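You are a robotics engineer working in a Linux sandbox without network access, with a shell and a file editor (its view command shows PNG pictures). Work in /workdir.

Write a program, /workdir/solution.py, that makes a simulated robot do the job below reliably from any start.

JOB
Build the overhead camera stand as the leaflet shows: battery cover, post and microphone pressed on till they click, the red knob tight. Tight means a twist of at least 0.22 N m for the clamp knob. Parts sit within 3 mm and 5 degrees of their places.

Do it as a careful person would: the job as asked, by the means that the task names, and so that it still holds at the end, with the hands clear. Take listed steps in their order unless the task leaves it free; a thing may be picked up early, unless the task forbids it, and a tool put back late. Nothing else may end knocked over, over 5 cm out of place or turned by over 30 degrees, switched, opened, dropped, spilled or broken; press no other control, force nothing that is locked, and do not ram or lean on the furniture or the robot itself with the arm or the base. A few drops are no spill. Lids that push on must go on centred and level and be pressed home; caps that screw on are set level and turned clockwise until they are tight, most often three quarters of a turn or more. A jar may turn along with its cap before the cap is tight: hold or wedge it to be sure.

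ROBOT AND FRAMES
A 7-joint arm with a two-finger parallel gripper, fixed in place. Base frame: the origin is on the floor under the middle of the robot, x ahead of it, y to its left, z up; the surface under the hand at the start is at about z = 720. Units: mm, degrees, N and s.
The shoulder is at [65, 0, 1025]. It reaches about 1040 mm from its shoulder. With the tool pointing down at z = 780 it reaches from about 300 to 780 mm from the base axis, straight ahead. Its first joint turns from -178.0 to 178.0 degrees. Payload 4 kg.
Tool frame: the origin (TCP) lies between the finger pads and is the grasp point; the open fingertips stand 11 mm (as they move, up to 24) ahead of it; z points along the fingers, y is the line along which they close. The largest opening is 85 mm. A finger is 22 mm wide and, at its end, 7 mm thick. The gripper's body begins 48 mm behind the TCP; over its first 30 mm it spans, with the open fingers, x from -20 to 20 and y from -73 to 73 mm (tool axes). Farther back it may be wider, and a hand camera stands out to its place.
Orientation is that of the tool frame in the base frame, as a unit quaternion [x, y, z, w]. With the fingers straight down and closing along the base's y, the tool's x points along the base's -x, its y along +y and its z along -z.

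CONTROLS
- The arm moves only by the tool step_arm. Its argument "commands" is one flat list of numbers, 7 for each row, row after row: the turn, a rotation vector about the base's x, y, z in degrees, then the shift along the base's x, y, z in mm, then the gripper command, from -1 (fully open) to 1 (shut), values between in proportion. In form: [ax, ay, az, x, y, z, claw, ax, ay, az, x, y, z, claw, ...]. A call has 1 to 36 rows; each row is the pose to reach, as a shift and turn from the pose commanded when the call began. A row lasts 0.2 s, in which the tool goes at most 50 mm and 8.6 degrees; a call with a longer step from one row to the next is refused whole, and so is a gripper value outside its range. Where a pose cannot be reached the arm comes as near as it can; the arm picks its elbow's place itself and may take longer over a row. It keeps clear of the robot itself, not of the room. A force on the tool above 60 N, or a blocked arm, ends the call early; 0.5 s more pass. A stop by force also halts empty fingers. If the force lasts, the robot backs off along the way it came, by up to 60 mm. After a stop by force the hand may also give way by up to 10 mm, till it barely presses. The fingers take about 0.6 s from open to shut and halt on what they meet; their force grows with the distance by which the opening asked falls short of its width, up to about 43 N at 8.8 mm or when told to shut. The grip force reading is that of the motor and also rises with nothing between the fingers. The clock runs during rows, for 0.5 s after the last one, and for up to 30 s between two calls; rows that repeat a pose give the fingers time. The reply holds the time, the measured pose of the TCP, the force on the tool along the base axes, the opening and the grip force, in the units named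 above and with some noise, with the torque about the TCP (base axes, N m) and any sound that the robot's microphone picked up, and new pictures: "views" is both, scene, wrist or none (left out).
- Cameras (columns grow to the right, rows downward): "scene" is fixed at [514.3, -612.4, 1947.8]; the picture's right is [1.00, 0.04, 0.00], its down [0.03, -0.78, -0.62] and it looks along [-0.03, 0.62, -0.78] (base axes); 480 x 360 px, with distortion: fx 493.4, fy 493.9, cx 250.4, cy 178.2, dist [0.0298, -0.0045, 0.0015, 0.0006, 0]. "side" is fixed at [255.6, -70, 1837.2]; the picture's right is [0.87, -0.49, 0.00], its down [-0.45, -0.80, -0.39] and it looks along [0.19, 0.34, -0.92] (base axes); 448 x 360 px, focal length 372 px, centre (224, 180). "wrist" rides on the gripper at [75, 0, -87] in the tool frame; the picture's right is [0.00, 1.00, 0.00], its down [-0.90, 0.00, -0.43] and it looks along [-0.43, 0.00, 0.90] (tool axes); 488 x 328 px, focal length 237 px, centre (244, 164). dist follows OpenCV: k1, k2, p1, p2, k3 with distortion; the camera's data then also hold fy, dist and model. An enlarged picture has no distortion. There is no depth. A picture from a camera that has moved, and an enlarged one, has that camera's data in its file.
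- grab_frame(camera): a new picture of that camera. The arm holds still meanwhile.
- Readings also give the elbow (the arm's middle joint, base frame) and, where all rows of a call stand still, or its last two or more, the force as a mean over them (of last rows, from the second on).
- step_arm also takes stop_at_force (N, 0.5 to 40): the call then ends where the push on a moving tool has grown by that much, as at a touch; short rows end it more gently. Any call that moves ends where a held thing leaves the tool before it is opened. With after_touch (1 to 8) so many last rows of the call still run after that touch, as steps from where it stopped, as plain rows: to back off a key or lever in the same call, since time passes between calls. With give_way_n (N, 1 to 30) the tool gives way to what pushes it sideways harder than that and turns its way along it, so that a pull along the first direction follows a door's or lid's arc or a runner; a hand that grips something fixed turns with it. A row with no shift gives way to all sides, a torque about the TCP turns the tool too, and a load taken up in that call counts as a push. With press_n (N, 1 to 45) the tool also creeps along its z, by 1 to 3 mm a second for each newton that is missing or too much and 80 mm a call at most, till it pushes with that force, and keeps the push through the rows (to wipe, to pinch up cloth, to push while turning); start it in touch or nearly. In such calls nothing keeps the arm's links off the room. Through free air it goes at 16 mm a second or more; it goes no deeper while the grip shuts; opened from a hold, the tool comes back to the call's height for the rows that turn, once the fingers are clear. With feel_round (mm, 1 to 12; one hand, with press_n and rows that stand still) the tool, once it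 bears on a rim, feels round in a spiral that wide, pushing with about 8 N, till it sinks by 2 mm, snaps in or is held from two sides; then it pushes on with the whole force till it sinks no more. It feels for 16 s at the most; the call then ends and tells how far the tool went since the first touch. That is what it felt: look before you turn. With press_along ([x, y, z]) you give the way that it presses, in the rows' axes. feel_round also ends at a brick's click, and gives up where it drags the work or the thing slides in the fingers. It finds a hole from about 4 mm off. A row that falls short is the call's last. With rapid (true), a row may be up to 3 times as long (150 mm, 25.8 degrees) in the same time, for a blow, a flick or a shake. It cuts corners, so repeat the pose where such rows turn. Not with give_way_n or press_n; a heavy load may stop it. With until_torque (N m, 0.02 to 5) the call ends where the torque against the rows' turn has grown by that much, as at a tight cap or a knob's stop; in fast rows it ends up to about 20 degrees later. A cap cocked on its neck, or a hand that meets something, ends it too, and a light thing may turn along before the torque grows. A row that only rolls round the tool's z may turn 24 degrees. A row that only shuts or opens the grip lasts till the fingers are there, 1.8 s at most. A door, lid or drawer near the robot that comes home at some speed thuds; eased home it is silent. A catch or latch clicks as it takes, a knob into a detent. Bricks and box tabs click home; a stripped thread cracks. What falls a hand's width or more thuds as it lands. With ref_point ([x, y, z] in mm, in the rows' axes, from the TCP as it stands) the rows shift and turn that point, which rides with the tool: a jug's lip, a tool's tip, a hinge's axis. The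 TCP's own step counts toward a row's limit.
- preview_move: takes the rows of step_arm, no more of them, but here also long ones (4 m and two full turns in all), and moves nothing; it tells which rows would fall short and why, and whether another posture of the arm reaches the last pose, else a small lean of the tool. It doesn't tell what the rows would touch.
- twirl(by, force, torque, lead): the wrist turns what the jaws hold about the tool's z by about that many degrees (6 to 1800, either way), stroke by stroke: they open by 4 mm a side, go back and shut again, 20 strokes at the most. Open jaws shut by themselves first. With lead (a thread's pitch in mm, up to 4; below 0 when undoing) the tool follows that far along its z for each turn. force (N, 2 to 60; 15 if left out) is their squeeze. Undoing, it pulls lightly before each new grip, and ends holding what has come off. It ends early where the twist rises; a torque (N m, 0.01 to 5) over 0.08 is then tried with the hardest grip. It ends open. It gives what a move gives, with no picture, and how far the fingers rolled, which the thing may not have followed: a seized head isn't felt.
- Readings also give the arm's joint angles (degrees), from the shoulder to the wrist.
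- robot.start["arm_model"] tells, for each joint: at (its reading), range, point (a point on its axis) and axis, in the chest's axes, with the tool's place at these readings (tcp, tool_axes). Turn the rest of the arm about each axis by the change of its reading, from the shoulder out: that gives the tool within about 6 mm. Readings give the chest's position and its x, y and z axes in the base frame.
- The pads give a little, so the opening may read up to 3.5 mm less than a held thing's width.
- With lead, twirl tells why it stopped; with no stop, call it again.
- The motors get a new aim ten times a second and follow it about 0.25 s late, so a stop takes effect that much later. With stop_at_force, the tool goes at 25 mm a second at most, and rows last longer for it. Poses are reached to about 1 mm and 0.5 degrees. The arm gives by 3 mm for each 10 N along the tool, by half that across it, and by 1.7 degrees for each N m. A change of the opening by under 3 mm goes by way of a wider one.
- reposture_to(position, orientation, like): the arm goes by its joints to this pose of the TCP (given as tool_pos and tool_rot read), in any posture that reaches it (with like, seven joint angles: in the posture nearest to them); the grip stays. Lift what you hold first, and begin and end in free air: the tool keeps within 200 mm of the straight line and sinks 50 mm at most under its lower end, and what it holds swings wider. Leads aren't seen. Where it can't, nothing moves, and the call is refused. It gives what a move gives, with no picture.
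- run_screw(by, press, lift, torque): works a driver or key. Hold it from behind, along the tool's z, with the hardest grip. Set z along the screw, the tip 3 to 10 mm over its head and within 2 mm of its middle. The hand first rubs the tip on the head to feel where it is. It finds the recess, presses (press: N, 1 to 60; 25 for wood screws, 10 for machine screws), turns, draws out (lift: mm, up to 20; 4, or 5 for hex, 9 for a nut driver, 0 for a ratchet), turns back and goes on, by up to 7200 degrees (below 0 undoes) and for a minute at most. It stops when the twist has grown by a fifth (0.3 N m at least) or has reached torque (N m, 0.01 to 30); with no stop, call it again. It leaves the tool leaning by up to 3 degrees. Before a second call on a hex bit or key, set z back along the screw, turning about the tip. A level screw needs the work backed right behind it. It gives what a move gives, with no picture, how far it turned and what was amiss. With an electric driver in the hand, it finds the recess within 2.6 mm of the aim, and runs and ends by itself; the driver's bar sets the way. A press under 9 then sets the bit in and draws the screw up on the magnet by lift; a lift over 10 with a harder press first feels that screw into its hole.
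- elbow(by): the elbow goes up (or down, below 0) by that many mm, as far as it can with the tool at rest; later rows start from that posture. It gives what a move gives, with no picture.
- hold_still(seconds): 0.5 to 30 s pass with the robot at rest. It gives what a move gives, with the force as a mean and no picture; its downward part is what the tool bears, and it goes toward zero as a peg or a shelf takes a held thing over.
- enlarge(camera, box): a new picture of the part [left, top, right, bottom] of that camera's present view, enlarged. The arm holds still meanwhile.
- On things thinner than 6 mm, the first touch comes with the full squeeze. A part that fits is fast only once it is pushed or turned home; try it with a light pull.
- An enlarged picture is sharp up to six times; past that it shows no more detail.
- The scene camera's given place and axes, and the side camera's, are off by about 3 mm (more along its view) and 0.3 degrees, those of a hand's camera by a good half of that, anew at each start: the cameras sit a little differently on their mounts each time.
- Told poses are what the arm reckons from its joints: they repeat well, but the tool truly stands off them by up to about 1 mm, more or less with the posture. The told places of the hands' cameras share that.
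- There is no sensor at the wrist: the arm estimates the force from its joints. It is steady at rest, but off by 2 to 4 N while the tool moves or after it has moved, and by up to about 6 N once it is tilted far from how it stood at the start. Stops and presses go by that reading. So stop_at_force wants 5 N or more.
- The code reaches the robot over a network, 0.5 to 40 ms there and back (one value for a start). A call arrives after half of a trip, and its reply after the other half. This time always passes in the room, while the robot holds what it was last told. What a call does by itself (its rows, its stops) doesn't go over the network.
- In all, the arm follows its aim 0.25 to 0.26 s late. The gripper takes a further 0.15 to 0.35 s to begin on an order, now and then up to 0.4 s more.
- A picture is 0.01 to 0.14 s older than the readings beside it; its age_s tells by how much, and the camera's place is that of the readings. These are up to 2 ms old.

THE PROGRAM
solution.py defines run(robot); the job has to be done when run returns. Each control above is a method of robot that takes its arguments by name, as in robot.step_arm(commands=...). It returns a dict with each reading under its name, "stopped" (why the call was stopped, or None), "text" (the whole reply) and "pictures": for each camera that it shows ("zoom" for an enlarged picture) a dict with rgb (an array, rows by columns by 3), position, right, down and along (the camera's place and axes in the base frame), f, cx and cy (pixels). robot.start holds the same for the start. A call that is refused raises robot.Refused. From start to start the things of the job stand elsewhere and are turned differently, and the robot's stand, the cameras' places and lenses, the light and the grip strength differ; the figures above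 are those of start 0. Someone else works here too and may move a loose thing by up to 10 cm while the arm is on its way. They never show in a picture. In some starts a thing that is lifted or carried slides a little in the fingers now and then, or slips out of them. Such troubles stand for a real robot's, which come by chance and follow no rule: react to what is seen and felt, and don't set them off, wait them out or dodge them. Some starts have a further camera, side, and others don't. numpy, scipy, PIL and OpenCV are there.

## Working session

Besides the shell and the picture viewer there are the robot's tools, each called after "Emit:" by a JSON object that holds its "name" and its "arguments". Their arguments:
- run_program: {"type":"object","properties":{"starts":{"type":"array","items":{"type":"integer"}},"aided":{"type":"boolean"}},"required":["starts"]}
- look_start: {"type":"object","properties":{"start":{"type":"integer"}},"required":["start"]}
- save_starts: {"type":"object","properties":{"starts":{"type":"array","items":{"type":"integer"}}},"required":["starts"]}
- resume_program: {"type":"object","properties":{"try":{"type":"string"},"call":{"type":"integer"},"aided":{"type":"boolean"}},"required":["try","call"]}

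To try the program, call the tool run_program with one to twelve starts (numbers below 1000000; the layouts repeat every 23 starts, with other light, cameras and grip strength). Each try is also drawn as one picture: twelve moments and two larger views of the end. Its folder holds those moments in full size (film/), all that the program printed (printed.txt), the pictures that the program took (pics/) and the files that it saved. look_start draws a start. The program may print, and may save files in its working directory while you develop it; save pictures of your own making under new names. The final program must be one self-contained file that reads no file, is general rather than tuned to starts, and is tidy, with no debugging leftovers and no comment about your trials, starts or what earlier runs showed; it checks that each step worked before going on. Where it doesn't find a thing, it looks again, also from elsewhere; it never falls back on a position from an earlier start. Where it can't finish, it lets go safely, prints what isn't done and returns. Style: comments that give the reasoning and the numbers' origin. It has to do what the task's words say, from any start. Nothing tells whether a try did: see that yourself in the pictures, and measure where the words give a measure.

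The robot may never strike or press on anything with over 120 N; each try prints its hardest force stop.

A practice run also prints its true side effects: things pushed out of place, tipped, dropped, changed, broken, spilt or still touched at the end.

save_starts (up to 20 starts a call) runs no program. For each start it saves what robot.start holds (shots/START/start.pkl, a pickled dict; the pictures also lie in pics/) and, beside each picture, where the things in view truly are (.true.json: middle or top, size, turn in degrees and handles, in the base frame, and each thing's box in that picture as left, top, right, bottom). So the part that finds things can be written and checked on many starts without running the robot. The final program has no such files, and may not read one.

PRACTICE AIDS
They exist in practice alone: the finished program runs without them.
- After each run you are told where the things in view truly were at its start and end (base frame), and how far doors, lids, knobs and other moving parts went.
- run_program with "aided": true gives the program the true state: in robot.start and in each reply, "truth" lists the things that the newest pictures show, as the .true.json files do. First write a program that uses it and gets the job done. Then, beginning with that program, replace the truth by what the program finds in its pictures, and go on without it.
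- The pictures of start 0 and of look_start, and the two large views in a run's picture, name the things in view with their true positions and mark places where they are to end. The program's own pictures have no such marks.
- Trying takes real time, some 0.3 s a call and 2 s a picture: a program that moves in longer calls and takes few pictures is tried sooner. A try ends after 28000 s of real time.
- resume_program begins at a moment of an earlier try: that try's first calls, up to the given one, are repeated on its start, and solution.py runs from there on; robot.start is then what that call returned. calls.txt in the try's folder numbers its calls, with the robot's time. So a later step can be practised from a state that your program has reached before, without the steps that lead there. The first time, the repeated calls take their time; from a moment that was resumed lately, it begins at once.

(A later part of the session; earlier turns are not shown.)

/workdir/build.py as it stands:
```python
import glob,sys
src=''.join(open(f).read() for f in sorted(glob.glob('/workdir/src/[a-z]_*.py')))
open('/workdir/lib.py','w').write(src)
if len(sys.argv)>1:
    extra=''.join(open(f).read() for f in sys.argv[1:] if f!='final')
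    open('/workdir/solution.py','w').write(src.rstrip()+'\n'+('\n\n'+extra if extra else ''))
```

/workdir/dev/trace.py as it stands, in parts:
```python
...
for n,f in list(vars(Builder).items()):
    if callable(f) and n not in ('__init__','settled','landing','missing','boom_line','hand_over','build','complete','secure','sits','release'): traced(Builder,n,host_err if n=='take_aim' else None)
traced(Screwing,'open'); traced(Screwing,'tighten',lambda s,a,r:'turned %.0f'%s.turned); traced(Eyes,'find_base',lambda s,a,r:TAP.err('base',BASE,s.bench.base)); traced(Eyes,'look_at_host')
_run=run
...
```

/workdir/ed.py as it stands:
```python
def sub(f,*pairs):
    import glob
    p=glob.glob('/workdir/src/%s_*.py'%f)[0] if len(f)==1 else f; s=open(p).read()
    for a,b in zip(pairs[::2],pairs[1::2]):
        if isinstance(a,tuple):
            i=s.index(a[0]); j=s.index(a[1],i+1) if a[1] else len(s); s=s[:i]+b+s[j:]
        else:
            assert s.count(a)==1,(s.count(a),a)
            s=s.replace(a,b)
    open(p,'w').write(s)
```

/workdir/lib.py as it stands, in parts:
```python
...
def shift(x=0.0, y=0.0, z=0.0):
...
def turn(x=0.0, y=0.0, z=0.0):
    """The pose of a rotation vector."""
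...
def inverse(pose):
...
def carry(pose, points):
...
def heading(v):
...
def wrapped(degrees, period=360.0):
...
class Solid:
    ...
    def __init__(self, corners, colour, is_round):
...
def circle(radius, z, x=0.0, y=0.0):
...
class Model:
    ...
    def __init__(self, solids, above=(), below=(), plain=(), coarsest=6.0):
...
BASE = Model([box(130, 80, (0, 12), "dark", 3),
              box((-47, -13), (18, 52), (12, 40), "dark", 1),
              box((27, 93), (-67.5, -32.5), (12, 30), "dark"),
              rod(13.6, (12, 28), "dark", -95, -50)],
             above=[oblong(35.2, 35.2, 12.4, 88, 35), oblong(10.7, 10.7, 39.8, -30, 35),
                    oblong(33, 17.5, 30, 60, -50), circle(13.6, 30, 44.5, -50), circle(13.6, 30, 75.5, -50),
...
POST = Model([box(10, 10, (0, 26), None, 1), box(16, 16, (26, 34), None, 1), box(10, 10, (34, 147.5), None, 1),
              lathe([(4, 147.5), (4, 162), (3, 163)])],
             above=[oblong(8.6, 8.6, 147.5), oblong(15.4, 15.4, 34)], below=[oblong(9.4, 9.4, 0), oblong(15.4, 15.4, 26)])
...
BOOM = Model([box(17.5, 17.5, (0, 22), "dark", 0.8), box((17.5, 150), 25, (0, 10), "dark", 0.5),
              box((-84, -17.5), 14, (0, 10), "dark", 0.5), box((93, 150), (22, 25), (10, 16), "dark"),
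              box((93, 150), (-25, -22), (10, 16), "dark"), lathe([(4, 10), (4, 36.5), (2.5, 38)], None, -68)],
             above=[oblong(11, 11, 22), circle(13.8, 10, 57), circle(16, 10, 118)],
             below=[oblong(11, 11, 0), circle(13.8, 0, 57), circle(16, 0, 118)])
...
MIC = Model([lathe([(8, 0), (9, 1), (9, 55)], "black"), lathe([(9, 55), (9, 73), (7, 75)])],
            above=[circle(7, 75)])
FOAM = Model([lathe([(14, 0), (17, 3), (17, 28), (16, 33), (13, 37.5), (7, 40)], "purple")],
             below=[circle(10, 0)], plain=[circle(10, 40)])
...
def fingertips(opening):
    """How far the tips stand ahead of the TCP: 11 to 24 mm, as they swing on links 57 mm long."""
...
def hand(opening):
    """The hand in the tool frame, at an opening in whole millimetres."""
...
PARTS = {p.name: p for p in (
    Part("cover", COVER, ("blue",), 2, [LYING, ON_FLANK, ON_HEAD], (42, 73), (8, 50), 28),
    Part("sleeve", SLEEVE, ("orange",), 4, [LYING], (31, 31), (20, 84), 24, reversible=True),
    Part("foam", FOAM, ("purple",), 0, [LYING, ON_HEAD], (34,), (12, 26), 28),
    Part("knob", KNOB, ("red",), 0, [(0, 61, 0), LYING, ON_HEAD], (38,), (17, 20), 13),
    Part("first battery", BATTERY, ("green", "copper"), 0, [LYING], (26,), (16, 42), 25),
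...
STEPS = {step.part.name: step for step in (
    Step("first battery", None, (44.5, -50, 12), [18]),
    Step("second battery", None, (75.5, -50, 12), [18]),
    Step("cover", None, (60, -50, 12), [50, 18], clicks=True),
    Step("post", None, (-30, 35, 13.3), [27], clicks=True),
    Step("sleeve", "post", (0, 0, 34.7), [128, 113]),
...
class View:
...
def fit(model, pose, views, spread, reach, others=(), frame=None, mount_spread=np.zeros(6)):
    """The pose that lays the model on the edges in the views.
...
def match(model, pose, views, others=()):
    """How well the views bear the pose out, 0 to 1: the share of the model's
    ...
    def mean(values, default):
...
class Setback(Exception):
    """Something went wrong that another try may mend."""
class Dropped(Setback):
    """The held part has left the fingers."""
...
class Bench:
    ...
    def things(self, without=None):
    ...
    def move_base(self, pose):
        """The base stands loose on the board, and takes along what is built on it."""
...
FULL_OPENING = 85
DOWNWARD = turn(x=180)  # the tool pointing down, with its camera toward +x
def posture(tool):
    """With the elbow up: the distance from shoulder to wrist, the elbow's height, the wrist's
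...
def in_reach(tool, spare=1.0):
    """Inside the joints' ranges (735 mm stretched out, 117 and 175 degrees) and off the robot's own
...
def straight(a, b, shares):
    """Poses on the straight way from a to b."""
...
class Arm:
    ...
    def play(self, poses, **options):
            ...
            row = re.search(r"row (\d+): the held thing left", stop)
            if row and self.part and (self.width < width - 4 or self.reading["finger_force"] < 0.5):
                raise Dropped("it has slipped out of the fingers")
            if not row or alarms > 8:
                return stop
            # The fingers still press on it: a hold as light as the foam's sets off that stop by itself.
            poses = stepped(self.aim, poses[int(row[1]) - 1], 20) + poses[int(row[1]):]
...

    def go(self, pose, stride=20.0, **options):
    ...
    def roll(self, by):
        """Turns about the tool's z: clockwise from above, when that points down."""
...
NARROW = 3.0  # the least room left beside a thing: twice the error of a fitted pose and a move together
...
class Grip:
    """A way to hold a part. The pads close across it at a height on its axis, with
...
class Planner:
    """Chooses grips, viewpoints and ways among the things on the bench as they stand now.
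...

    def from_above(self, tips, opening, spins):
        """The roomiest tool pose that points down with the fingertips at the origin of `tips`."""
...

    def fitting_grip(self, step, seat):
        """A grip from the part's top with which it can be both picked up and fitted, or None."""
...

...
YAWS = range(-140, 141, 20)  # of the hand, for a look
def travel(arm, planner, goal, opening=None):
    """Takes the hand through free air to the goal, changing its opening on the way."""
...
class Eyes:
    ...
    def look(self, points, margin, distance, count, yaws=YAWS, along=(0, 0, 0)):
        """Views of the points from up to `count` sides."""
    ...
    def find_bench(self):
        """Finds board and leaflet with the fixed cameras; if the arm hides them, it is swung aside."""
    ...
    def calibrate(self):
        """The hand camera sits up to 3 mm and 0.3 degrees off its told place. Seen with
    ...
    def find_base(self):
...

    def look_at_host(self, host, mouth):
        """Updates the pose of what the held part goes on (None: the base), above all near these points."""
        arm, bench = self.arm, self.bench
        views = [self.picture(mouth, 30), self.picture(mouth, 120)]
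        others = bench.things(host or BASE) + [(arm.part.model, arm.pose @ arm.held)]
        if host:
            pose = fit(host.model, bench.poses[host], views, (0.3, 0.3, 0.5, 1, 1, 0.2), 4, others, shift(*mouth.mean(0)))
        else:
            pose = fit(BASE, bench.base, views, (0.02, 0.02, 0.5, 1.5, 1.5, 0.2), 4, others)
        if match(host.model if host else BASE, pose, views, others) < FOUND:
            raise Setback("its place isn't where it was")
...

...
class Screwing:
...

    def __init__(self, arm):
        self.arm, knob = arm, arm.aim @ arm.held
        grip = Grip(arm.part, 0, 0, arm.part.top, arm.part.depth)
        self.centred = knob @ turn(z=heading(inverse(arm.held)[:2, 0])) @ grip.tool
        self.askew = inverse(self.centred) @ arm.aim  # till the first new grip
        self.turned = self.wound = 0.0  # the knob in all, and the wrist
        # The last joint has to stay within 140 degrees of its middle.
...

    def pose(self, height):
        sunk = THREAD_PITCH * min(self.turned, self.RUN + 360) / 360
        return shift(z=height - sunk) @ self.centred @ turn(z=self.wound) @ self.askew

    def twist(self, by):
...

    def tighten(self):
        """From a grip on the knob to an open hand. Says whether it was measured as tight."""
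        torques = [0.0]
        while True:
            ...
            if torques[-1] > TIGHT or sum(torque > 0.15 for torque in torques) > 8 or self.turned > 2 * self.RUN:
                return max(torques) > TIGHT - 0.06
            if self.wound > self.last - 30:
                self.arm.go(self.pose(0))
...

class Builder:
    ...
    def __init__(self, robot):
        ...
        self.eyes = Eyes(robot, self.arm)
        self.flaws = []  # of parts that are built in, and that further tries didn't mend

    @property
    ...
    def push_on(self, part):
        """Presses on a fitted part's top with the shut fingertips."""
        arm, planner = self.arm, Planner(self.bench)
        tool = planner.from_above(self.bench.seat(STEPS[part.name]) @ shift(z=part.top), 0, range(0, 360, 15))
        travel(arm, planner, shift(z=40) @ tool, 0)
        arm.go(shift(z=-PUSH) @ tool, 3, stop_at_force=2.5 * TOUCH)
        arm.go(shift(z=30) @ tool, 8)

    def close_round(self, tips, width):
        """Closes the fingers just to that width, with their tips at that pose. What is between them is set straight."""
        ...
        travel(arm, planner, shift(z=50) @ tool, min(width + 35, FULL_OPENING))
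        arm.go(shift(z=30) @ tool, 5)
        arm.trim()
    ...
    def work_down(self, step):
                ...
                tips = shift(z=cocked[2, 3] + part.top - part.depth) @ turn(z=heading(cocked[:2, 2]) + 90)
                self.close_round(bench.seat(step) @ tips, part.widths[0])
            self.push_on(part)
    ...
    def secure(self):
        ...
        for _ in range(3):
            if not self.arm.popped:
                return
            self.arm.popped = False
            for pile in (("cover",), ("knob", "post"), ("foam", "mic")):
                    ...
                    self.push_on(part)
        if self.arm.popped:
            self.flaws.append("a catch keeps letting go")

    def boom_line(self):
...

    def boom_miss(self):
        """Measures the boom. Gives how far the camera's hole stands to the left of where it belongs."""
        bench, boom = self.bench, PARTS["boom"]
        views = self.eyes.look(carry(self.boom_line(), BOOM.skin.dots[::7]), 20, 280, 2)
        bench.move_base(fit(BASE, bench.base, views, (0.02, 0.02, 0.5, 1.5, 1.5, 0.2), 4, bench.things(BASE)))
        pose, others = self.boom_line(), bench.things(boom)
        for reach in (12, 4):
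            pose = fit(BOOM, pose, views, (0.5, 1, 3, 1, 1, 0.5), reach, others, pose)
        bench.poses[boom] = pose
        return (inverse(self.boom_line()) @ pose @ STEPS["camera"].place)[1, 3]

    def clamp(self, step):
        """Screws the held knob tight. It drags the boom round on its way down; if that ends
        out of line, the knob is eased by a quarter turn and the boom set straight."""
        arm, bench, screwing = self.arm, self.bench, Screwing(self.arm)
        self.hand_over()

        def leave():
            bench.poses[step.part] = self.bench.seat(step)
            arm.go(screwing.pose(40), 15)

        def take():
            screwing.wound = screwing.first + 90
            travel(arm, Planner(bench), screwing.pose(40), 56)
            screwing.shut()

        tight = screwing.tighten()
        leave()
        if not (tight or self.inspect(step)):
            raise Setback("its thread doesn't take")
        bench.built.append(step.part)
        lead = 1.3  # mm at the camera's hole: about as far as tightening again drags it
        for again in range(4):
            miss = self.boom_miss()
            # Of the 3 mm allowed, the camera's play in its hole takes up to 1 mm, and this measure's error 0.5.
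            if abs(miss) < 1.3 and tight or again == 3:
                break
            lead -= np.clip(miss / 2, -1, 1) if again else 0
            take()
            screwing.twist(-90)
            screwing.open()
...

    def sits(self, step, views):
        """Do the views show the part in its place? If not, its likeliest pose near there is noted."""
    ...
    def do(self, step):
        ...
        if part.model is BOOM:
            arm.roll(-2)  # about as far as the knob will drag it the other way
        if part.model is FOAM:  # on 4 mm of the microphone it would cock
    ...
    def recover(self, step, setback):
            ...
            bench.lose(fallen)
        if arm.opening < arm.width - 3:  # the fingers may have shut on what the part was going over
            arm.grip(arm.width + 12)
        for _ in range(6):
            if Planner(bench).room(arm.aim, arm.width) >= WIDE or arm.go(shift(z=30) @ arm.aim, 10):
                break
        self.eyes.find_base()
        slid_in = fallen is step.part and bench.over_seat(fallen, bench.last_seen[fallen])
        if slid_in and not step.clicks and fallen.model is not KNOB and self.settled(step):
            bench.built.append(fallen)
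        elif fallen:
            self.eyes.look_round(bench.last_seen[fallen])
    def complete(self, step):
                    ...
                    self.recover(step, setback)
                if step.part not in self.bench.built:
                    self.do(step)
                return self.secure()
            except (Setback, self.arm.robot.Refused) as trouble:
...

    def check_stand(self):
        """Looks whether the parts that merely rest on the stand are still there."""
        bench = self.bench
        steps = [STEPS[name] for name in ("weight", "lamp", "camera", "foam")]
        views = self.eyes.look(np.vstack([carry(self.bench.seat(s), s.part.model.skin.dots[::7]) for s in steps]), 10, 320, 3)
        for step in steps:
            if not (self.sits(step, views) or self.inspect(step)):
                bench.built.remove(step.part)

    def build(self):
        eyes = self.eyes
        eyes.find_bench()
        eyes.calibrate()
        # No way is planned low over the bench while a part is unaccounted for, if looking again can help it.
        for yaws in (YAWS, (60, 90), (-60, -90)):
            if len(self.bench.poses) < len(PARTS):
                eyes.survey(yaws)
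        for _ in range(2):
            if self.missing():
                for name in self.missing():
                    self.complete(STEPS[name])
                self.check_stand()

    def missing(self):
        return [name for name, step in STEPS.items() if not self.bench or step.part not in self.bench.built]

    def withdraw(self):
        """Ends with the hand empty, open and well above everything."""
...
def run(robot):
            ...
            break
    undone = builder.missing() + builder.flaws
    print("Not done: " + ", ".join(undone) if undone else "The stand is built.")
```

```bash
cd /workdir && cat > t11.py <<'EOF'
from tr import *
import glob
runs=sorted(r[5:] for r in glob.glob('runs/02[1-3]*'))[int(sys.argv[1])::2]
for rn in runs:
    R=Run(rn); out=[]; seen=set()
    for (n,name),st in R.states.items():
        if name!='look_at_host' or st['part'] not in ('sleeve','boom','washer','knob') or st['part'] in seen: continue
        seen.add(st['part'])
        b=R.bench(n,name); post=PARTS['post']; step=STEPS[st['part']]
        views=[R.view(n+1),R.view(n+2)]; tool=R.tool(n+1)
        others=b.things(post)+[(step.part.model,tool@st['held'])]
        seat=b.seat(STEPS['post']); top=shift(z=155)
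        mouth=carry(b.seat(step)@shift(z=step.bears),circle(16,step.entries[-1])[::4])
        yaw=heading((inverse(seat)@b.poses[post])[:3,0]); s0=seat@turn(z=yaw)
        res=[]
        for p0,sp,reach in ((b.poses[post],(0.3,0.3,0.5,1,1,0.2),4),(s0,(0.3,0.3,0.5,1,1,0.2),4),(s0,(0.1,0.1,0.5,.7,.7,0.2),2)):
            p=fit(POST,p0,views,sp,reach,others,shift(*mouth.mean(0)))
            res.append('%4.1f %4.1f %.2f'%(*(inverse(seat)@p@top)[:2,3],match(POST,p,views,others)))
        print(rn[1:].replace('start','').ljust(6),st['part'][0],' | '.join(res),flush=True)
EOF
export OMP_NUM_THREADS=1; (python3 t11.py 0 > tmp/a.txt & python3 t11.py 1 > tmp/b.txt; wait); cat tmp/a.txt tmp/b.txt | sort -k2,2 -s
```

```text
21_9   b -1.0 -1.0 0.77 | -1.0 -1.0 0.75 | -0.9 -1.0 0.76
22_2   b -1.0  1.4 0.62 |  2.0 -0.7 0.61 |  0.3  0.5 0.57
22_8   b  0.1 -1.4 0.71 |  0.1 -1.4 0.71 |  0.3 -1.2 0.72
23_9   b -0.7 -1.2 0.76 | -0.8 -1.3 0.75 | -0.6 -1.1 0.73
21_5   b -0.7  0.1 0.64 | -0.8  0.1 0.64 | -0.2  0.8 0.64
22_6   b  0.5  1.2 0.59 | -1.4  0.2 0.58 | -1.1  0.3 0.59
21_9   k -1.5  0.4 0.80 | -1.6  0.3 0.82 | -1.2  0.4 0.80
22_2   k -0.6 -1.1 0.74 | -0.5 -1.0 0.73 | -0.4 -0.9 0.71
22_8   k -0.8 -0.1 0.95 | -0.8 -0.1 0.95 | -0.7 -0.1 0.95
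23_9   k -1.2  0.3 0.78 | -1.0  0.4 0.82 | -0.9  0.4 0.79
21_5   k -0.6 -0.9 0.78 | -0.5 -1.0 0.79 | -0.3 -0.7 0.75
22_6   k -0.3  1.4 0.56 | -0.9  1.0 0.65 | -0.4 -0.4 0.53
21_9   s -0.4  0.5 0.74 | -0.4  0.5 0.74 | -0.4  0.2 0.74
22_2   s -0.1  0.3 0.70 | -0.1  0.3 0.70 | -0.1  0.1 0.70
22_8   s  0.2  0.2 0.75 |  0.2  0.2 0.75 |  0.2  0.3 0.75
23_9   s  0.1  0.4 0.76 |  0.1  0.4 0.76 |  0.0  0.1 0.75
21_5   s  0.2  0.3 0.72 |  0.2  0.3 0.72 |  0.2  0.1 0.72
22_6   s  0.5  0.4 0.68 |  0.5  0.4 0.68 |  0.4  0.2 0.68
21_9   w -0.2  0.1 0.74 | -0.2  0.2 0.73 | -0.2  0.1 0.72
22_2   w -0.2 -0.5 0.87 | -0.1 -0.4 0.89 | -0.1 -0.5 0.86
22_8   w  0.4  0.2 0.89 |  0.4  0.3 0.89 |  0.3  0.2 0.88
23_9   w  0.3  0.3 0.75 |  0.4  0.8 0.75 |  0.3  0.2 0.74
21_5   w -0.2  0.2 0.91 | -0.0  0.2 0.92 | -0.0 -0.1 0.90
22_6   w -0.2  0.2 0.85 | -0.2  0.1 0.85 | -0.3 -0.2 0.82
21_27  b -1.8 -0.4 0.58 | -1.9 -0.5 0.58 | -0.0  1.1 0.51
22_26  b -0.4 -0.6 0.78 | -0.4 -0.6 0.78 | -0.4 -0.6 0.77
23_23  b -1.7 -1.2 0.66 | -1.7 -1.2 0.69 | -0.3  0.2 0.63
23_29  b -1.6 -0.7 0.69 | -1.7 -0.8 0.70 | -0.1  0.6 0.65
22_12  b -1.3 -1.5 0.64 | -1.4 -1.5 0.64 |  0.2  0.1 0.60
23_12  b -0.9 -1.0 0.64 | -0.9 -1.0 0.64 |  0.6  0.2 0.57
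23_25  b -0.1 -1.3 0.80 | -0.1 -1.3 0.79 |  0.0 -1.3 0.78
23_31  b -0.6 -1.3 0.71 | -0.6 -1.3 0.72 |  0.1 -0.9 0.67
21_27  k -0.4  0.0 0.94 | -0.5  0.0 0.94 | -0.4  0.0 0.94
22_26  k  0.1 -0.4 0.81 |  0.3 -0.2 0.82 |  0.1 -0.4 0.81
23_23  k -0.1  0.1 0.79 | -0.3 -0.1 0.80 | -0.2 -0.0 0.85
23_29  k -0.1  0.4 0.89 | -0.2  0.3 0.89 | -0.4  0.2 0.86
23_25  k -0.0 -1.0 0.79 | -0.0 -1.1 0.79 |  0.1 -0.9 0.78
23_31  k -0.9  0.1 0.97 | -1.0  0.2 0.97 | -0.8  0.2 0.96
21_27  s  0.4  0.2 0.73 |  0.4  0.2 0.73 |  0.4  0.1 0.73
22_26  s -0.1  0.3 0.80 | -0.1  0.3 0.80 | -0.0  0.2 0.80
23_23  s -0.1  0.1 0.73 | -0.1  0.1 0.73 | -0.1 -0.0 0.73
23_29  s  0.1  0.9 0.77 |  0.1  0.9 0.77 |  0.1  0.1 0.76
22_12  s  0.0  0.2 0.68 |  0.0  0.2 0.68 | -0.0  0.1 0.68
23_12  s -0.1  0.0 0.66 | -0.1  0.0 0.66 | -0.1  0.1 0.66
23_25  s -0.0 -0.0 0.78 | -0.0 -0.0 0.78 | -0.0 -0.3 0.77
23_31  s  0.2  0.1 0.77 |  0.2  0.1 0.77 |  0.2 -0.3 0.77
21_27  w  0.5 -0.4 0.91 |  0.5 -0.2 0.92 |  0.5 -0.4 0.90
22_26  w -0.1  0.2 0.88 | -0.1  0.2 0.89 | -0.1  0.0 0.88
23_23  w  0.5  0.1 0.80 |  0.6  0.1 0.81 |  0.5 -0.1 0.80
23_29  w  0.2  0.4 0.85 |  0.3  0.7 0.75 |  0.3  0.1 0.72
23_12  w -3.4 -0.6 0.64 |  0.3 -0.3 0.74 |  0.3 -0.5 0.75
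23_25  w  0.0 -0.0 0.75 |  0.0 -0.0 0.75 |  0.1 -0.2 0.75
23_31  w  0.4 -0.5 0.76 |  0.5  0.6 0.78 |  0.4  0.1 0.76
```

```bash
cd /workdir && cat > tmp/q.py <<'EOF'
from tr import *
for rn,tag in (('023_start23','inspect:foam'),('023_start23','look_at_host:mic'),('023_start31','look_at_host:mic'),('023_start25','look_at_host:mic'),('022_start8','inspect:foam'),('022_start6','inspect:foam'),('022_start2','inspect:foam')):
    R=Run(rn); ns=R.ns(tag); out=[]
    for n,m in list(zip(ns[::2],ns[1::2]))[:9]:
        b=R.bench(n); views=[R.view(n),R.view(m)]; seat=b.seat(STEPS['mic']); b.poses.pop(PARTS['foam'],None); o=b.things(PARTS['mic'])
        p=fit(MIC,seat,views,(1,1,1,.7,.7,.7),4,o,seat); out.append('%d:%.2f'%(n,match(MIC,p,views,o)))
    print(rn,tag,*out)
EOF
OMP_NUM_THREADS=1 python3 -c "exec(open('tmp/q.py').read())"; sed -n '/^def match/,/^def scan/p' src/c_vision.py
```

```text
023_start23 inspect:foam 535:0.26 679:0.07 694:0.06 709:0.06 724:0.06 757:0.05 772:0.06 806:0.06 821:0.07
023_start23 look_at_host:mic 521:0.70 668:0.40 746:0.31 795:0.29 874:0.18 896:0.30
023_start31 look_at_host:mic 549:0.76
023_start25 look_at_host:mic 626:0.74
022_start8 inspect:foam 608:0.82 623:0.79
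022_start6 inspect:foam 576:0.83 591:0.77 606:0.78 621:0.78 684:0.83 699:0.77 714:0.77 729:0.77 809:0.85
022_start2 inspect:foam 734:0.86 749:0.79 765:0.79 780:0.79
def match(model, pose, views, others=()):
    """How well the views bear the pose out, 0 to 1: the share of the model's
    edges that are there, less for edges that shouldn't be, and for paint that
    is missing inside or spills outside."""
    def edge_at(view, points, across):
        slack = np.hypot(0.7, 0.6 * view.grain(points.mean(0)))
        offsets, clearness = edge_candidates(view, points, across, 2.5 * slack)
        return (clearness * np.exp(-0.5 * (offsets / slack) ** 2)).max(1)

    def mean(values, default):
        return float(np.concatenate(values).mean()) if values else default

    support, inside, outside = [], [], []
    doubt, weight = 0.0, 0.02
    for view in views:
        points, across, owner = view.edges(model, pose, model.spacing, others)
        if len(points) < 8:
            continue
        support.append(edge_at(view, points, across))
        for line in model.plain:
            dots, along = spaced(carry(pose, line), model.spacing)
            # Seen at a grazing angle, the line merges with the outline.
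            squareness = unit(view.eye - dots[0]) @ pose[:3, 2]
            if squareness > 0.25 and view.sees(dots, others).mean() > 0.7:
                doubt += (squareness - 0.25) * edge_at(view, dots, unit(np.cross(along, dots - view.eye))).mean()
                weight += squareness - 0.25
        grain = view.grain(points.mean(0))
        for colour, inner, outer in view.paint(model, pose, points, across, owner, max(2.0, 2 * grain)):
            if len(inner):
                inside.append(view.painted(colour, inner[None])[0])
            if len(outer) and COLOURS.get(colour, [None])[0]:
                outside.append(view.painted(colour, outer[None])[0])
    return (mean(support, 0.0) * (1 - 0.5 * doubt / weight)
            * (0.3 + 0.7 * mean(inside, 1.0)) * (1 - 0.7 * mean(outside, 0.0)))


def scan(model, pose, offsets, views, tolerance):
```

```bash
cd /workdir && cat > tmp/q.py <<'EOF'
from tr import *
import glob
for rn in sorted(r[5:] for r in glob.glob('runs/02[0-3]*')):
    R=Run(rn); ns=[n for n in R.ns('check_stand') if 'inspect' not in R.shots[n]['tag']]
    if not ns: continue
    b=R.bench(ns[0]); views=[R.view(n) for n in ns[:3]]; boom=PARTS['boom']
    line=lambda: b.base@STEPS['post'].place@STEPS['boom'].place
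    before=(inverse(line())@R.bench(R.ns('do:weight')[0]).poses[boom]@STEPS['camera'].place)[1,3]
    b.move_base(fit(BASE,b.base,views,(0.02,0.02,0.5,1.5,1.5,0.2),4,b.things(BASE)))
    pose,o=line(),b.things(boom)
    for reach in (12,4): pose=fit(BOOM,pose,views,(0.5,1,3,1,1,0.5),reach,o,pose)
    T={t['name']:t for n in ns for t in R.shots[n]['truth'] or []}
    tb=T.get('camera stand base'); tc=T.get('small camera')
    tr=carry(turn(z=-tb['yaw']),np.array(tc['centre'])-tb['centre'])[:2]-(88,35) if tb and tc else None
    print(rn,len(views),'at clamp %.1f now %.1f match %.2f'%(before,(inverse(line())@pose@STEPS['camera'].place)[1,3],match(BOOM,pose,views,o)),'true camera',tr)
EOF
OMP_NUM_THREADS=1 python3 -c "exec(open('tmp/q.py').read())"
```

```text
021_start27 3 at clamp -1.5 now -1.4 match 0.70 true camera [-1.03 -1.77]
021_start5 3 at clamp -1.6 now -0.5 match 0.69 true camera [-0.32 -1.06]
022_start26 3 at clamp -0.0 now -0.4 match 0.77 true camera [-1.03 -0.35]
023_start25 3 at clamp -0.2 now -0.0 match 0.67 true camera [-1.  1.]
023_start29 3 at clamp -1.0 now -0.4 match 0.76 true camera [-1.03 -0.35]
023_start31 3 at clamp -1.2 now -1.4 match 0.73 true camera [-0.32 -2.47]
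023_start9 3 at clamp 0.0 now -0.0 match 0.76 true camera [-1.03 -0.35]
```

```bash
cd /workdir && for r in runs/02[1-3]*; do echo -n "${r#runs/}: "; grep "< boom_miss\|< tighten" $r/log.txt | sed 's/.*boom_miss *= \([-0-9.]*\).*/miss \1/; s/.*tighten *= \([A-Za-z]*\).*turned/\1/' | tr '\n' ' '; grep "< open" $r/log.txt | tail -1 | cut -c1-22; echo; done | grep miss
```

```text
021_start27: True 2190 miss 2.13 True 2202 miss 1.50    < open  = 0.50 cpu 
021_start5: True 2199 miss 8.18 True 2189 miss 1.18    < open  = 0.34 cpu 
021_start9: True 2198 miss 1.08    < open  = 0.58 cpu 
022_start2: True 2196 miss -1.54 True 2196 miss -1.56 True 2200 miss -0.07    < open  = 0.47 cpu 
022_start26: True 2205 miss -3.55 True 2198 miss -0.13    < open  = 0.37 cpu 
022_start6: True 2190 miss -0.65    < open  = 0.45 cpu 
022_start8: True 2198 miss -1.92 True 2198 miss -0.84    < open  = 0.38 cpu 
023_start23: True 2198 miss -3.11 True 2198 miss -1.24    < open  = 0.47 cpu 
023_start25: True 2221 miss -2.74 True 2221 miss -0.08    < open  = 0.37 cpu 
023_start29: True 2198 miss -0.65    < open  = 0.48 cpu 
023_start31: True 2190 miss -1.77 True 2200 miss -0.88    < open  = 0.50 cpu 
023_start9: True 2196 miss -2.54 True 2196 miss -2.10 True 2196 miss 0.32    < open  = 0.42 cpu 
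```

```bash
cd /workdir && cp -r src bak/src_023 && cat > tmp/q.py <<'EOF'
from ed import sub
sub('e', """            if row and self.part and (self.width < width - 4 or self.reading["finger_force"] < 0.5):
                raise Dropped("it has slipped out of the fingers")
""", """            # After a stop the fingers may ease off for a moment; no force then tells nothing.
            slack = self.width <= width + 1 and self.reading["finger_force"] < 0.5
            if row and self.part and (slack or self.width < width - 4):
                raise Dropped("it has slipped out of the fingers")
""",
"# The fingers still press on it: a hold", "# It is still there: a hold")
sub('g', """        if host:
            pose = fit(host.model, bench.poses[host], views, (0.3, 0.3, 0.5, 1, 1, 0.2), 4, others, shift(*mouth.mean(0)))
        else:
            pose = fit(BASE, bench.base, views, (0.02, 0.02, 0.5, 1.5, 1.5, 0.2), 4, others)
""", """        there = shift(*mouth.mean(0))
        if not host:
            pose = fit(BASE, bench.base, views, (0.02, 0.02, 0.5, 1.5, 1.5, 0.2), 4, others)
        elif STEPS[host.name].clicks:
            # Its catch holds it true to the base. Farther off than 2 mm, the edges
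            # of the parts that are slid over it would pass for its own.
            seat = bench.seat(STEPS[host.name])
            pose = fit(host.model, seat, views, (0.1, 0.1, 1, 0.7, 0.7, 0.2), 2, others, there)
        else:
            pose = fit(host.model, bench.poses[host], views, (0.3, 0.3, 0.5, 1, 1, 0.2), 4, others, there)
""")
sub('f', ("    def from_above", "    def fitting_grip"), '''    def from_above(self, tips, opening, leeway):
        """A tool pose that points down with the fingertips at the origin of `tips`.
        To find room, it may turn from those axes by `leeway` degrees."""
        options = []
        for spin in range(0, 360, 15):
            tool, askew = tips @ shift(z=fingertips(opening)) @ turn(z=spin) @ DOWNWARD, abs(wrapped(spin, 180))
            room = min(self.room(shift(z=up) @ tool, opening) for up in (5, 25, 50))
            if askew <= leeway and in_reach(tool, self.spare) and room > self.spare * NARROW:
                options.append((askew / 10 + abs(posture(tool)[3]) / 60 - min(room, 15), tool))
        if not options:
            raise Setback("the hand has no room over it")
        return min(options, key=lambda o: o[0])[1]

''')
sub('h', """        arm, planner = self.arm, Planner(self.bench)
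        tool = planner.from_above(self.bench.seat(STEPS[part.name]) @ shift(z=part.top), 0, range(0, 360, 15))
        travel(arm, planner, shift(z=40) @ tool, 0)
""", """        arm, bench = self.arm, self.bench
        tool = Planner(bench, part, spare=0.4).from_above(bench.seat(STEPS[part.name]) @ shift(z=part.top), 0, 90)
        travel(arm, Planner(bench), shift(z=40) @ tool, 0)
""",
("    def close_round", "        arm.go(shift(z=30) @ tool, 5)"), '''    def close_round(self, part, tips, width, leeway=0):
        """Sets a part straight: closes the fingers just to its width, with their tips at that pose."""
        arm, bench, opening = self.arm, self.bench, min(width + 35, FULL_OPENING)
        tips = tips @ shift(z=fingertips(width) - fingertips(opening))  # they come forward as they close
        tool = Planner(bench, part, spare=0.4).from_above(tips, opening, leeway)
        travel(arm, Planner(bench), shift(z=50) @ tool, opening)
''',
"self.close_round(bench.seat(step) @ tips, part.widths[0])", "self.close_round(part, bench.seat(step) @ tips, part.widths[0], leeway=90)",
"""        if self.arm.popped:
            self.flaws.append("a catch keeps letting go")
""", """        self.flaws["a catch keeps letting go"] = self.arm.popped
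""",
"""            if not self.arm.popped:
                return
""", """            if not self.arm.popped:
                break
""",
"""        self.flaws = []  # of parts that are built in, and that further tries didn't mend
""", """        self.screwing = None  # the knob's, once that is on its stud
        self.flaws = {}  # what may be amiss with parts that are built in, and whether it is
""",
("    def boom_miss", "    def sits"), '''    def boom_miss(self):
        """Measures the boom. Gives how far the camera's hole stands to the left of where it belongs."""
        bench, boom = self.bench, PARTS["boom"]
        views = self.eyes.look(carry(self.boom_line(), BOOM.skin.dots[::7]), 20, 280, 2)
        bench.move_base(fit(BASE, bench.base, views, (0.02, 0.02, 0.5, 1.5, 1.5, 0.2), 4, bench.things(BASE)))
        pose, others = self.boom_line(), bench.things(boom)
        for reach in (12, 4):
            pose = fit(BOOM, pose, views, (0.5, 1, 3, 1, 1, 0.5), reach, others, pose)
        bench.poses[boom] = pose
        return (inverse(self.boom_line()) @ pose @ STEPS["camera"].place)[1, 3]

    def take_knob(self):
        self.screwing.wound = self.screwing.first + 90
        travel(self.arm, Planner(self.bench), self.screwing.pose(40), 56)
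        self.screwing.shut()

    def leave_knob(self):
        self.bench.poses[PARTS["knob"]] = self.bench.seat(STEPS["knob"])
        self.arm.go(self.screwing.pose(40), 15)

    def clamp(self, step):
        """Screws the held knob tight."""
        self.screwing = Screwing(self.arm, self.bench)
        self.hand_over()
        self.screwing.tighten()
        self.leave_knob()
        if not (self.screwing.tight or self.inspect(step)):
            raise Setback("its thread doesn't take")
        self.bench.built.append(step.part)
        # Of the 3 mm allowed, the camera's play in its hole takes up to 1 mm, and this measure's error 0.5.
        self.align(0.8)

    def align(self, tolerance):
        """The knob drags the boom round on its way down. If that ends out
        of line, the knob is eased by a quarter turn and the boom set straight."""
        lead = 1.3  # mm at the camera's hole: about as far as tightening again drags it
        for again in range(5):
            miss = self.boom_miss()
            self.flaws["the boom is out of line"] = abs(miss) > 2.5
            if abs(miss) < tolerance + 0.2 * again and self.screwing.tight or again == 4:
                return
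            lead -= np.clip(miss / 2, -1, 1) if again else 0
            self.take_knob()
            self.screwing.ease()
            self.leave_knob()
            try:
                self.close_round(PARTS["boom"], self.boom_line() @ shift(125, lead, 2), 50)
            finally:
                self.take_knob()
                self.screwing.tighten()
                self.leave_knob()

''',
"""    def __init__(self, arm):
        self.arm, knob = arm, arm.aim @ arm.held
        grip = Grip(arm.part, 0, 0, arm.part.top, arm.part.depth)
        self.centred = knob @ turn(z=heading(inverse(arm.held)[:2, 0])) @ grip.tool
        self.askew = inverse(self.centred) @ arm.aim  # till the first new grip
""", """    def __init__(self, arm, bench):
        self.arm, self.bench, self.tight = arm, bench, False
        grip = Grip(arm.part, 0, 0, arm.part.top, arm.part.depth)
        centred = arm.aim @ arm.held @ turn(z=heading(inverse(arm.held)[:2, 0])) @ grip.tool
        self.on_base = inverse(bench.base) @ centred
        self.askew = inverse(centred) @ arm.aim  # till the first new grip
""",
"return shift(z=height - sunk) @ self.centred @ turn(z=self.wound) @ self.askew",
"return shift(z=height - sunk) @ self.bench.base @ self.on_base @ turn(z=self.wound) @ self.askew",
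'''    def tighten(self):
        """From a grip on the knob to an open hand. Says whether it was measured as tight."""
''', '''    def ease(self):
        """From a grip on the knob to an open hand, a quarter turn back."""
        self.tight = False
        self.twist(-90)
        self.open()

    def tighten(self):
        """From a grip on the knob to an open hand. Notes whether it was measured as tight."""
''',
"                return max(torques) > TIGHT - 0.06\n", "                self.tight = max(torques) > TIGHT - 0.06\n                return\n",
"""        if arm.opening < arm.width - 3:  # the fingers may have shut on what the part was going over
            arm.grip(arm.width + 12)
""", """        # The fingers may still touch the part, or have shut on what it was going over.
        if fallen or arm.opening < arm.width - 3:
            arm.grip(arm.width + 12)
""",
"""        self.eyes.find_base()
        slid_in""", """        self.eyes.find_base()
        # The foam clings to the microphone more firmly than the catch does.
        if step.part.model is FOAM and step.host in bench.built and not self.inspect(STEPS[step.host.name]):
            bench.built.remove(step.host)
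        slid_in""",
"""                if step.part not in self.bench.built:
                    self.do(step)
""", """                for part in (step.host, step.part):
                    if part and part not in self.bench.built:
                        self.do(STEPS[part.name])
""",
("    def check_stand", "    def missing"), '''    def check_stand(self):
        """Looks whether the boom is still in line, and the parts that merely rest on the stand still there."""
        bench = self.bench
        self.align(2.0)
        self.secure()
        steps = [STEPS[name] for name in ("weight", "lamp", "camera", "foam")]
        dots = np.vstack([carry(bench.seat(step), step.part.model.skin.dots[::7]) for step in steps])
        views = self.eyes.look(dots, 10, 320, 3)
        for step in steps:
            if not (self.sits(step, views) or self.inspect(step)):
                bench.built.remove(step.part)

    def build(self):
        eyes = self.eyes
        eyes.find_bench()
        eyes.calibrate()
        # No way is planned low over the bench while a part is unaccounted for, if looking again can help it.
        for yaws in (YAWS, (60, 90), (-60, -90)):
            if len(self.bench.poses) < len(PARTS):
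                eyes.survey(yaws)
        for _ in range(3):
            if self.missing():
                for name in self.missing():
                    self.complete(STEPS[name])
                self.check_stand()

''',
"""    def withdraw(self):""", """    def undone(self):
        \"\"\"What is left to do, in words.\"\"\"
        flaws = {**self.flaws, "the knob isn't tight": self.screwing and not self.screwing.tight}
        return [f"the {name} isn't in place" for name in self.missing()] + [flaw for flaw in flaws if flaws[flaw]]

    def withdraw(self):""",
"undone = builder.missing() + builder.flaws", "undone = builder.undone()",
'", ".join(undone)', '"; ".join(undone)')
sub('dev/trace.py', "'secure','sits','release')", "'secure','sits','release','undone','leave_knob')", "lambda s,a,r:'turned %.0f'%s.turned", "lambda s,a,r:'%s turned %.0f'%(s.tight,s.turned)")
EOF
python3 -c "exec(open('tmp/q.py').read())" && python3 build.py dev/trace.py && grep -n "def wrapped" -A4 lib.py; python3 -m pyflakes lib.py 2>&1 | head
```

```text
71:def wrapped(degrees, period=360.0):
72-    return (degrees + period / 2) % period - period / 2
73-
74-
75-def swing(a, b):
python3.13: No module named pyflakes
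```

```bash
cd /workdir && cat > tmp/q.py <<'EOF'
from ed import sub
sub('h', """    def __init__(self, arm, bench):
        self.arm, self.bench, self.tight = arm, bench, False
        grip = Grip(arm.part, 0, 0, arm.part.top, arm.part.depth)
        centred = arm.aim @ arm.held @ turn(z=heading(inverse(arm.held)[:2, 0])) @ grip.tool
        self.on_base = inverse(bench.base) @ centred
        self.askew = inverse(centred) @ arm.aim  # till the first new grip
""", """    def __init__(self, arm):
        self.arm, self.tight = arm, False
        grip = Grip(arm.part, 0, 0, arm.part.top, arm.part.depth)
        self.centred = arm.aim @ arm.held @ turn(z=heading(inverse(arm.held)[:2, 0])) @ grip.tool
        self.askew = inverse(self.centred) @ arm.aim  # till the first new grip
""", "self.bench.base @ self.on_base @", "self.centred @", "Screwing(self.arm, self.bench)", "Screwing(self.arm)",
("    def take_knob", "    def leave_knob"), '''    def take_knob(self):
        screwing = self.screwing
        moved = (self.bench.seat(STEPS["knob"]) - screwing.centred)[:2, 3]
        if np.linalg.norm(moved) > 2.5:  # more than two measures of one place differ by
            screwing.centred = shift(*moved) @ screwing.centred
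        screwing.wound = screwing.first + 90
        travel(self.arm, Planner(self.bench), screwing.pose(40), 56)
        screwing.shut()

''', "arm.roll(-2)", "arm.roll(-3)")
EOF
python3 -c "exec(open('tmp/q.py').read())" && python3 build.py dev/trace.py && cat > tmp/q.py <<'EOF'
from tr import *
for rn in ('023_start9','023_start31','023_start25','023_start29','022_start26','021_start27','021_start5'):
    R=Run(rn); b=R.bench(10**9); out=[]
    for name in ('cover','knob','foam'):
        p=PARTS[name]
        try: t=Planner(b,p,0.4).from_above(b.seat(STEPS[name])@shift(z=p.top),0,90); out.append('%s %.0f'%(name,heading((inverse(b.base)@t)[:3,0])))
        except Setback: out.append(name+' NONE')
    line=b.base@STEPS['post'].place@STEPS['boom'].place
    try: t=Planner(b,PARTS['boom'],0.4).from_above(line@shift(125,1.3,2+fingertips(50)-fingertips(85)),85,0); out.append('boom %.0f room %.1f'%(posture(t)[3],Planner(b,PARTS['boom']).room(t,50)))
    except Setback: out.append('boom NONE')
    for yaw in (0,45,90,135):
        try: t=Planner(b,PARTS['foam'],0.4).from_above(b.seat(STEPS['foam'])@shift(z=30)@turn(z=yaw),69,90); out.append('%d>%.0f'%(yaw,heading((inverse(b.base)@t)[:3,0])%180))
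        except Setback: out.append('foam NONE')
    b=R.bench(R.ns('do:knob')[0]); p=PARTS['post']
    try: t=Planner(b,p,0.4).from_above(b.seat(STEPS['post'])@shift(z=p.top),0,90); out.append('post ok')
    except Setback: out.append('post NONE')
    print(rn,out)
EOF
OMP_NUM_THREADS=1 python3 -c "exec(open('tmp/q.py').read())"
```

```text
023_start9 ['cover 120', 'knob -0', 'foam 135', 'boom -73 room 2.6', '0>120', '45>45', '90>90', '135>120', 'post ok']
023_start31 ['cover 120', 'knob 0', 'foam 45', 'boom -67 room 1.1', '0>120', '45>45', '90>90', '135>120', 'post ok']
023_start25 ['cover 120', 'knob -180', 'foam 135', 'boom -86 room 2.8', '0>120', '45>45', '90>90', '135>120', 'post ok']
023_start29 ['cover 120', 'knob -0', 'foam 150', 'boom -76 room 1.8', '0>120', '45>45', '90>90', '135>120', 'post ok']
022_start26 ['cover 120', 'knob 0', 'foam 135', 'boom -70 room 2.3', '0>120', '45>45', '90>90', '135>120', 'post ok']
021_start27 ['cover 120', 'knob -0', 'foam 45', 'boom -66 room 0.4', '0>120', '45>45', '90>90', '135>120', 'post ok']
021_start5 ['cover 120', 'knob 179', 'foam 135', 'boom -86 room 1.2', '0>120', '45>45', '90>90', '135>120', 'post ok']
```

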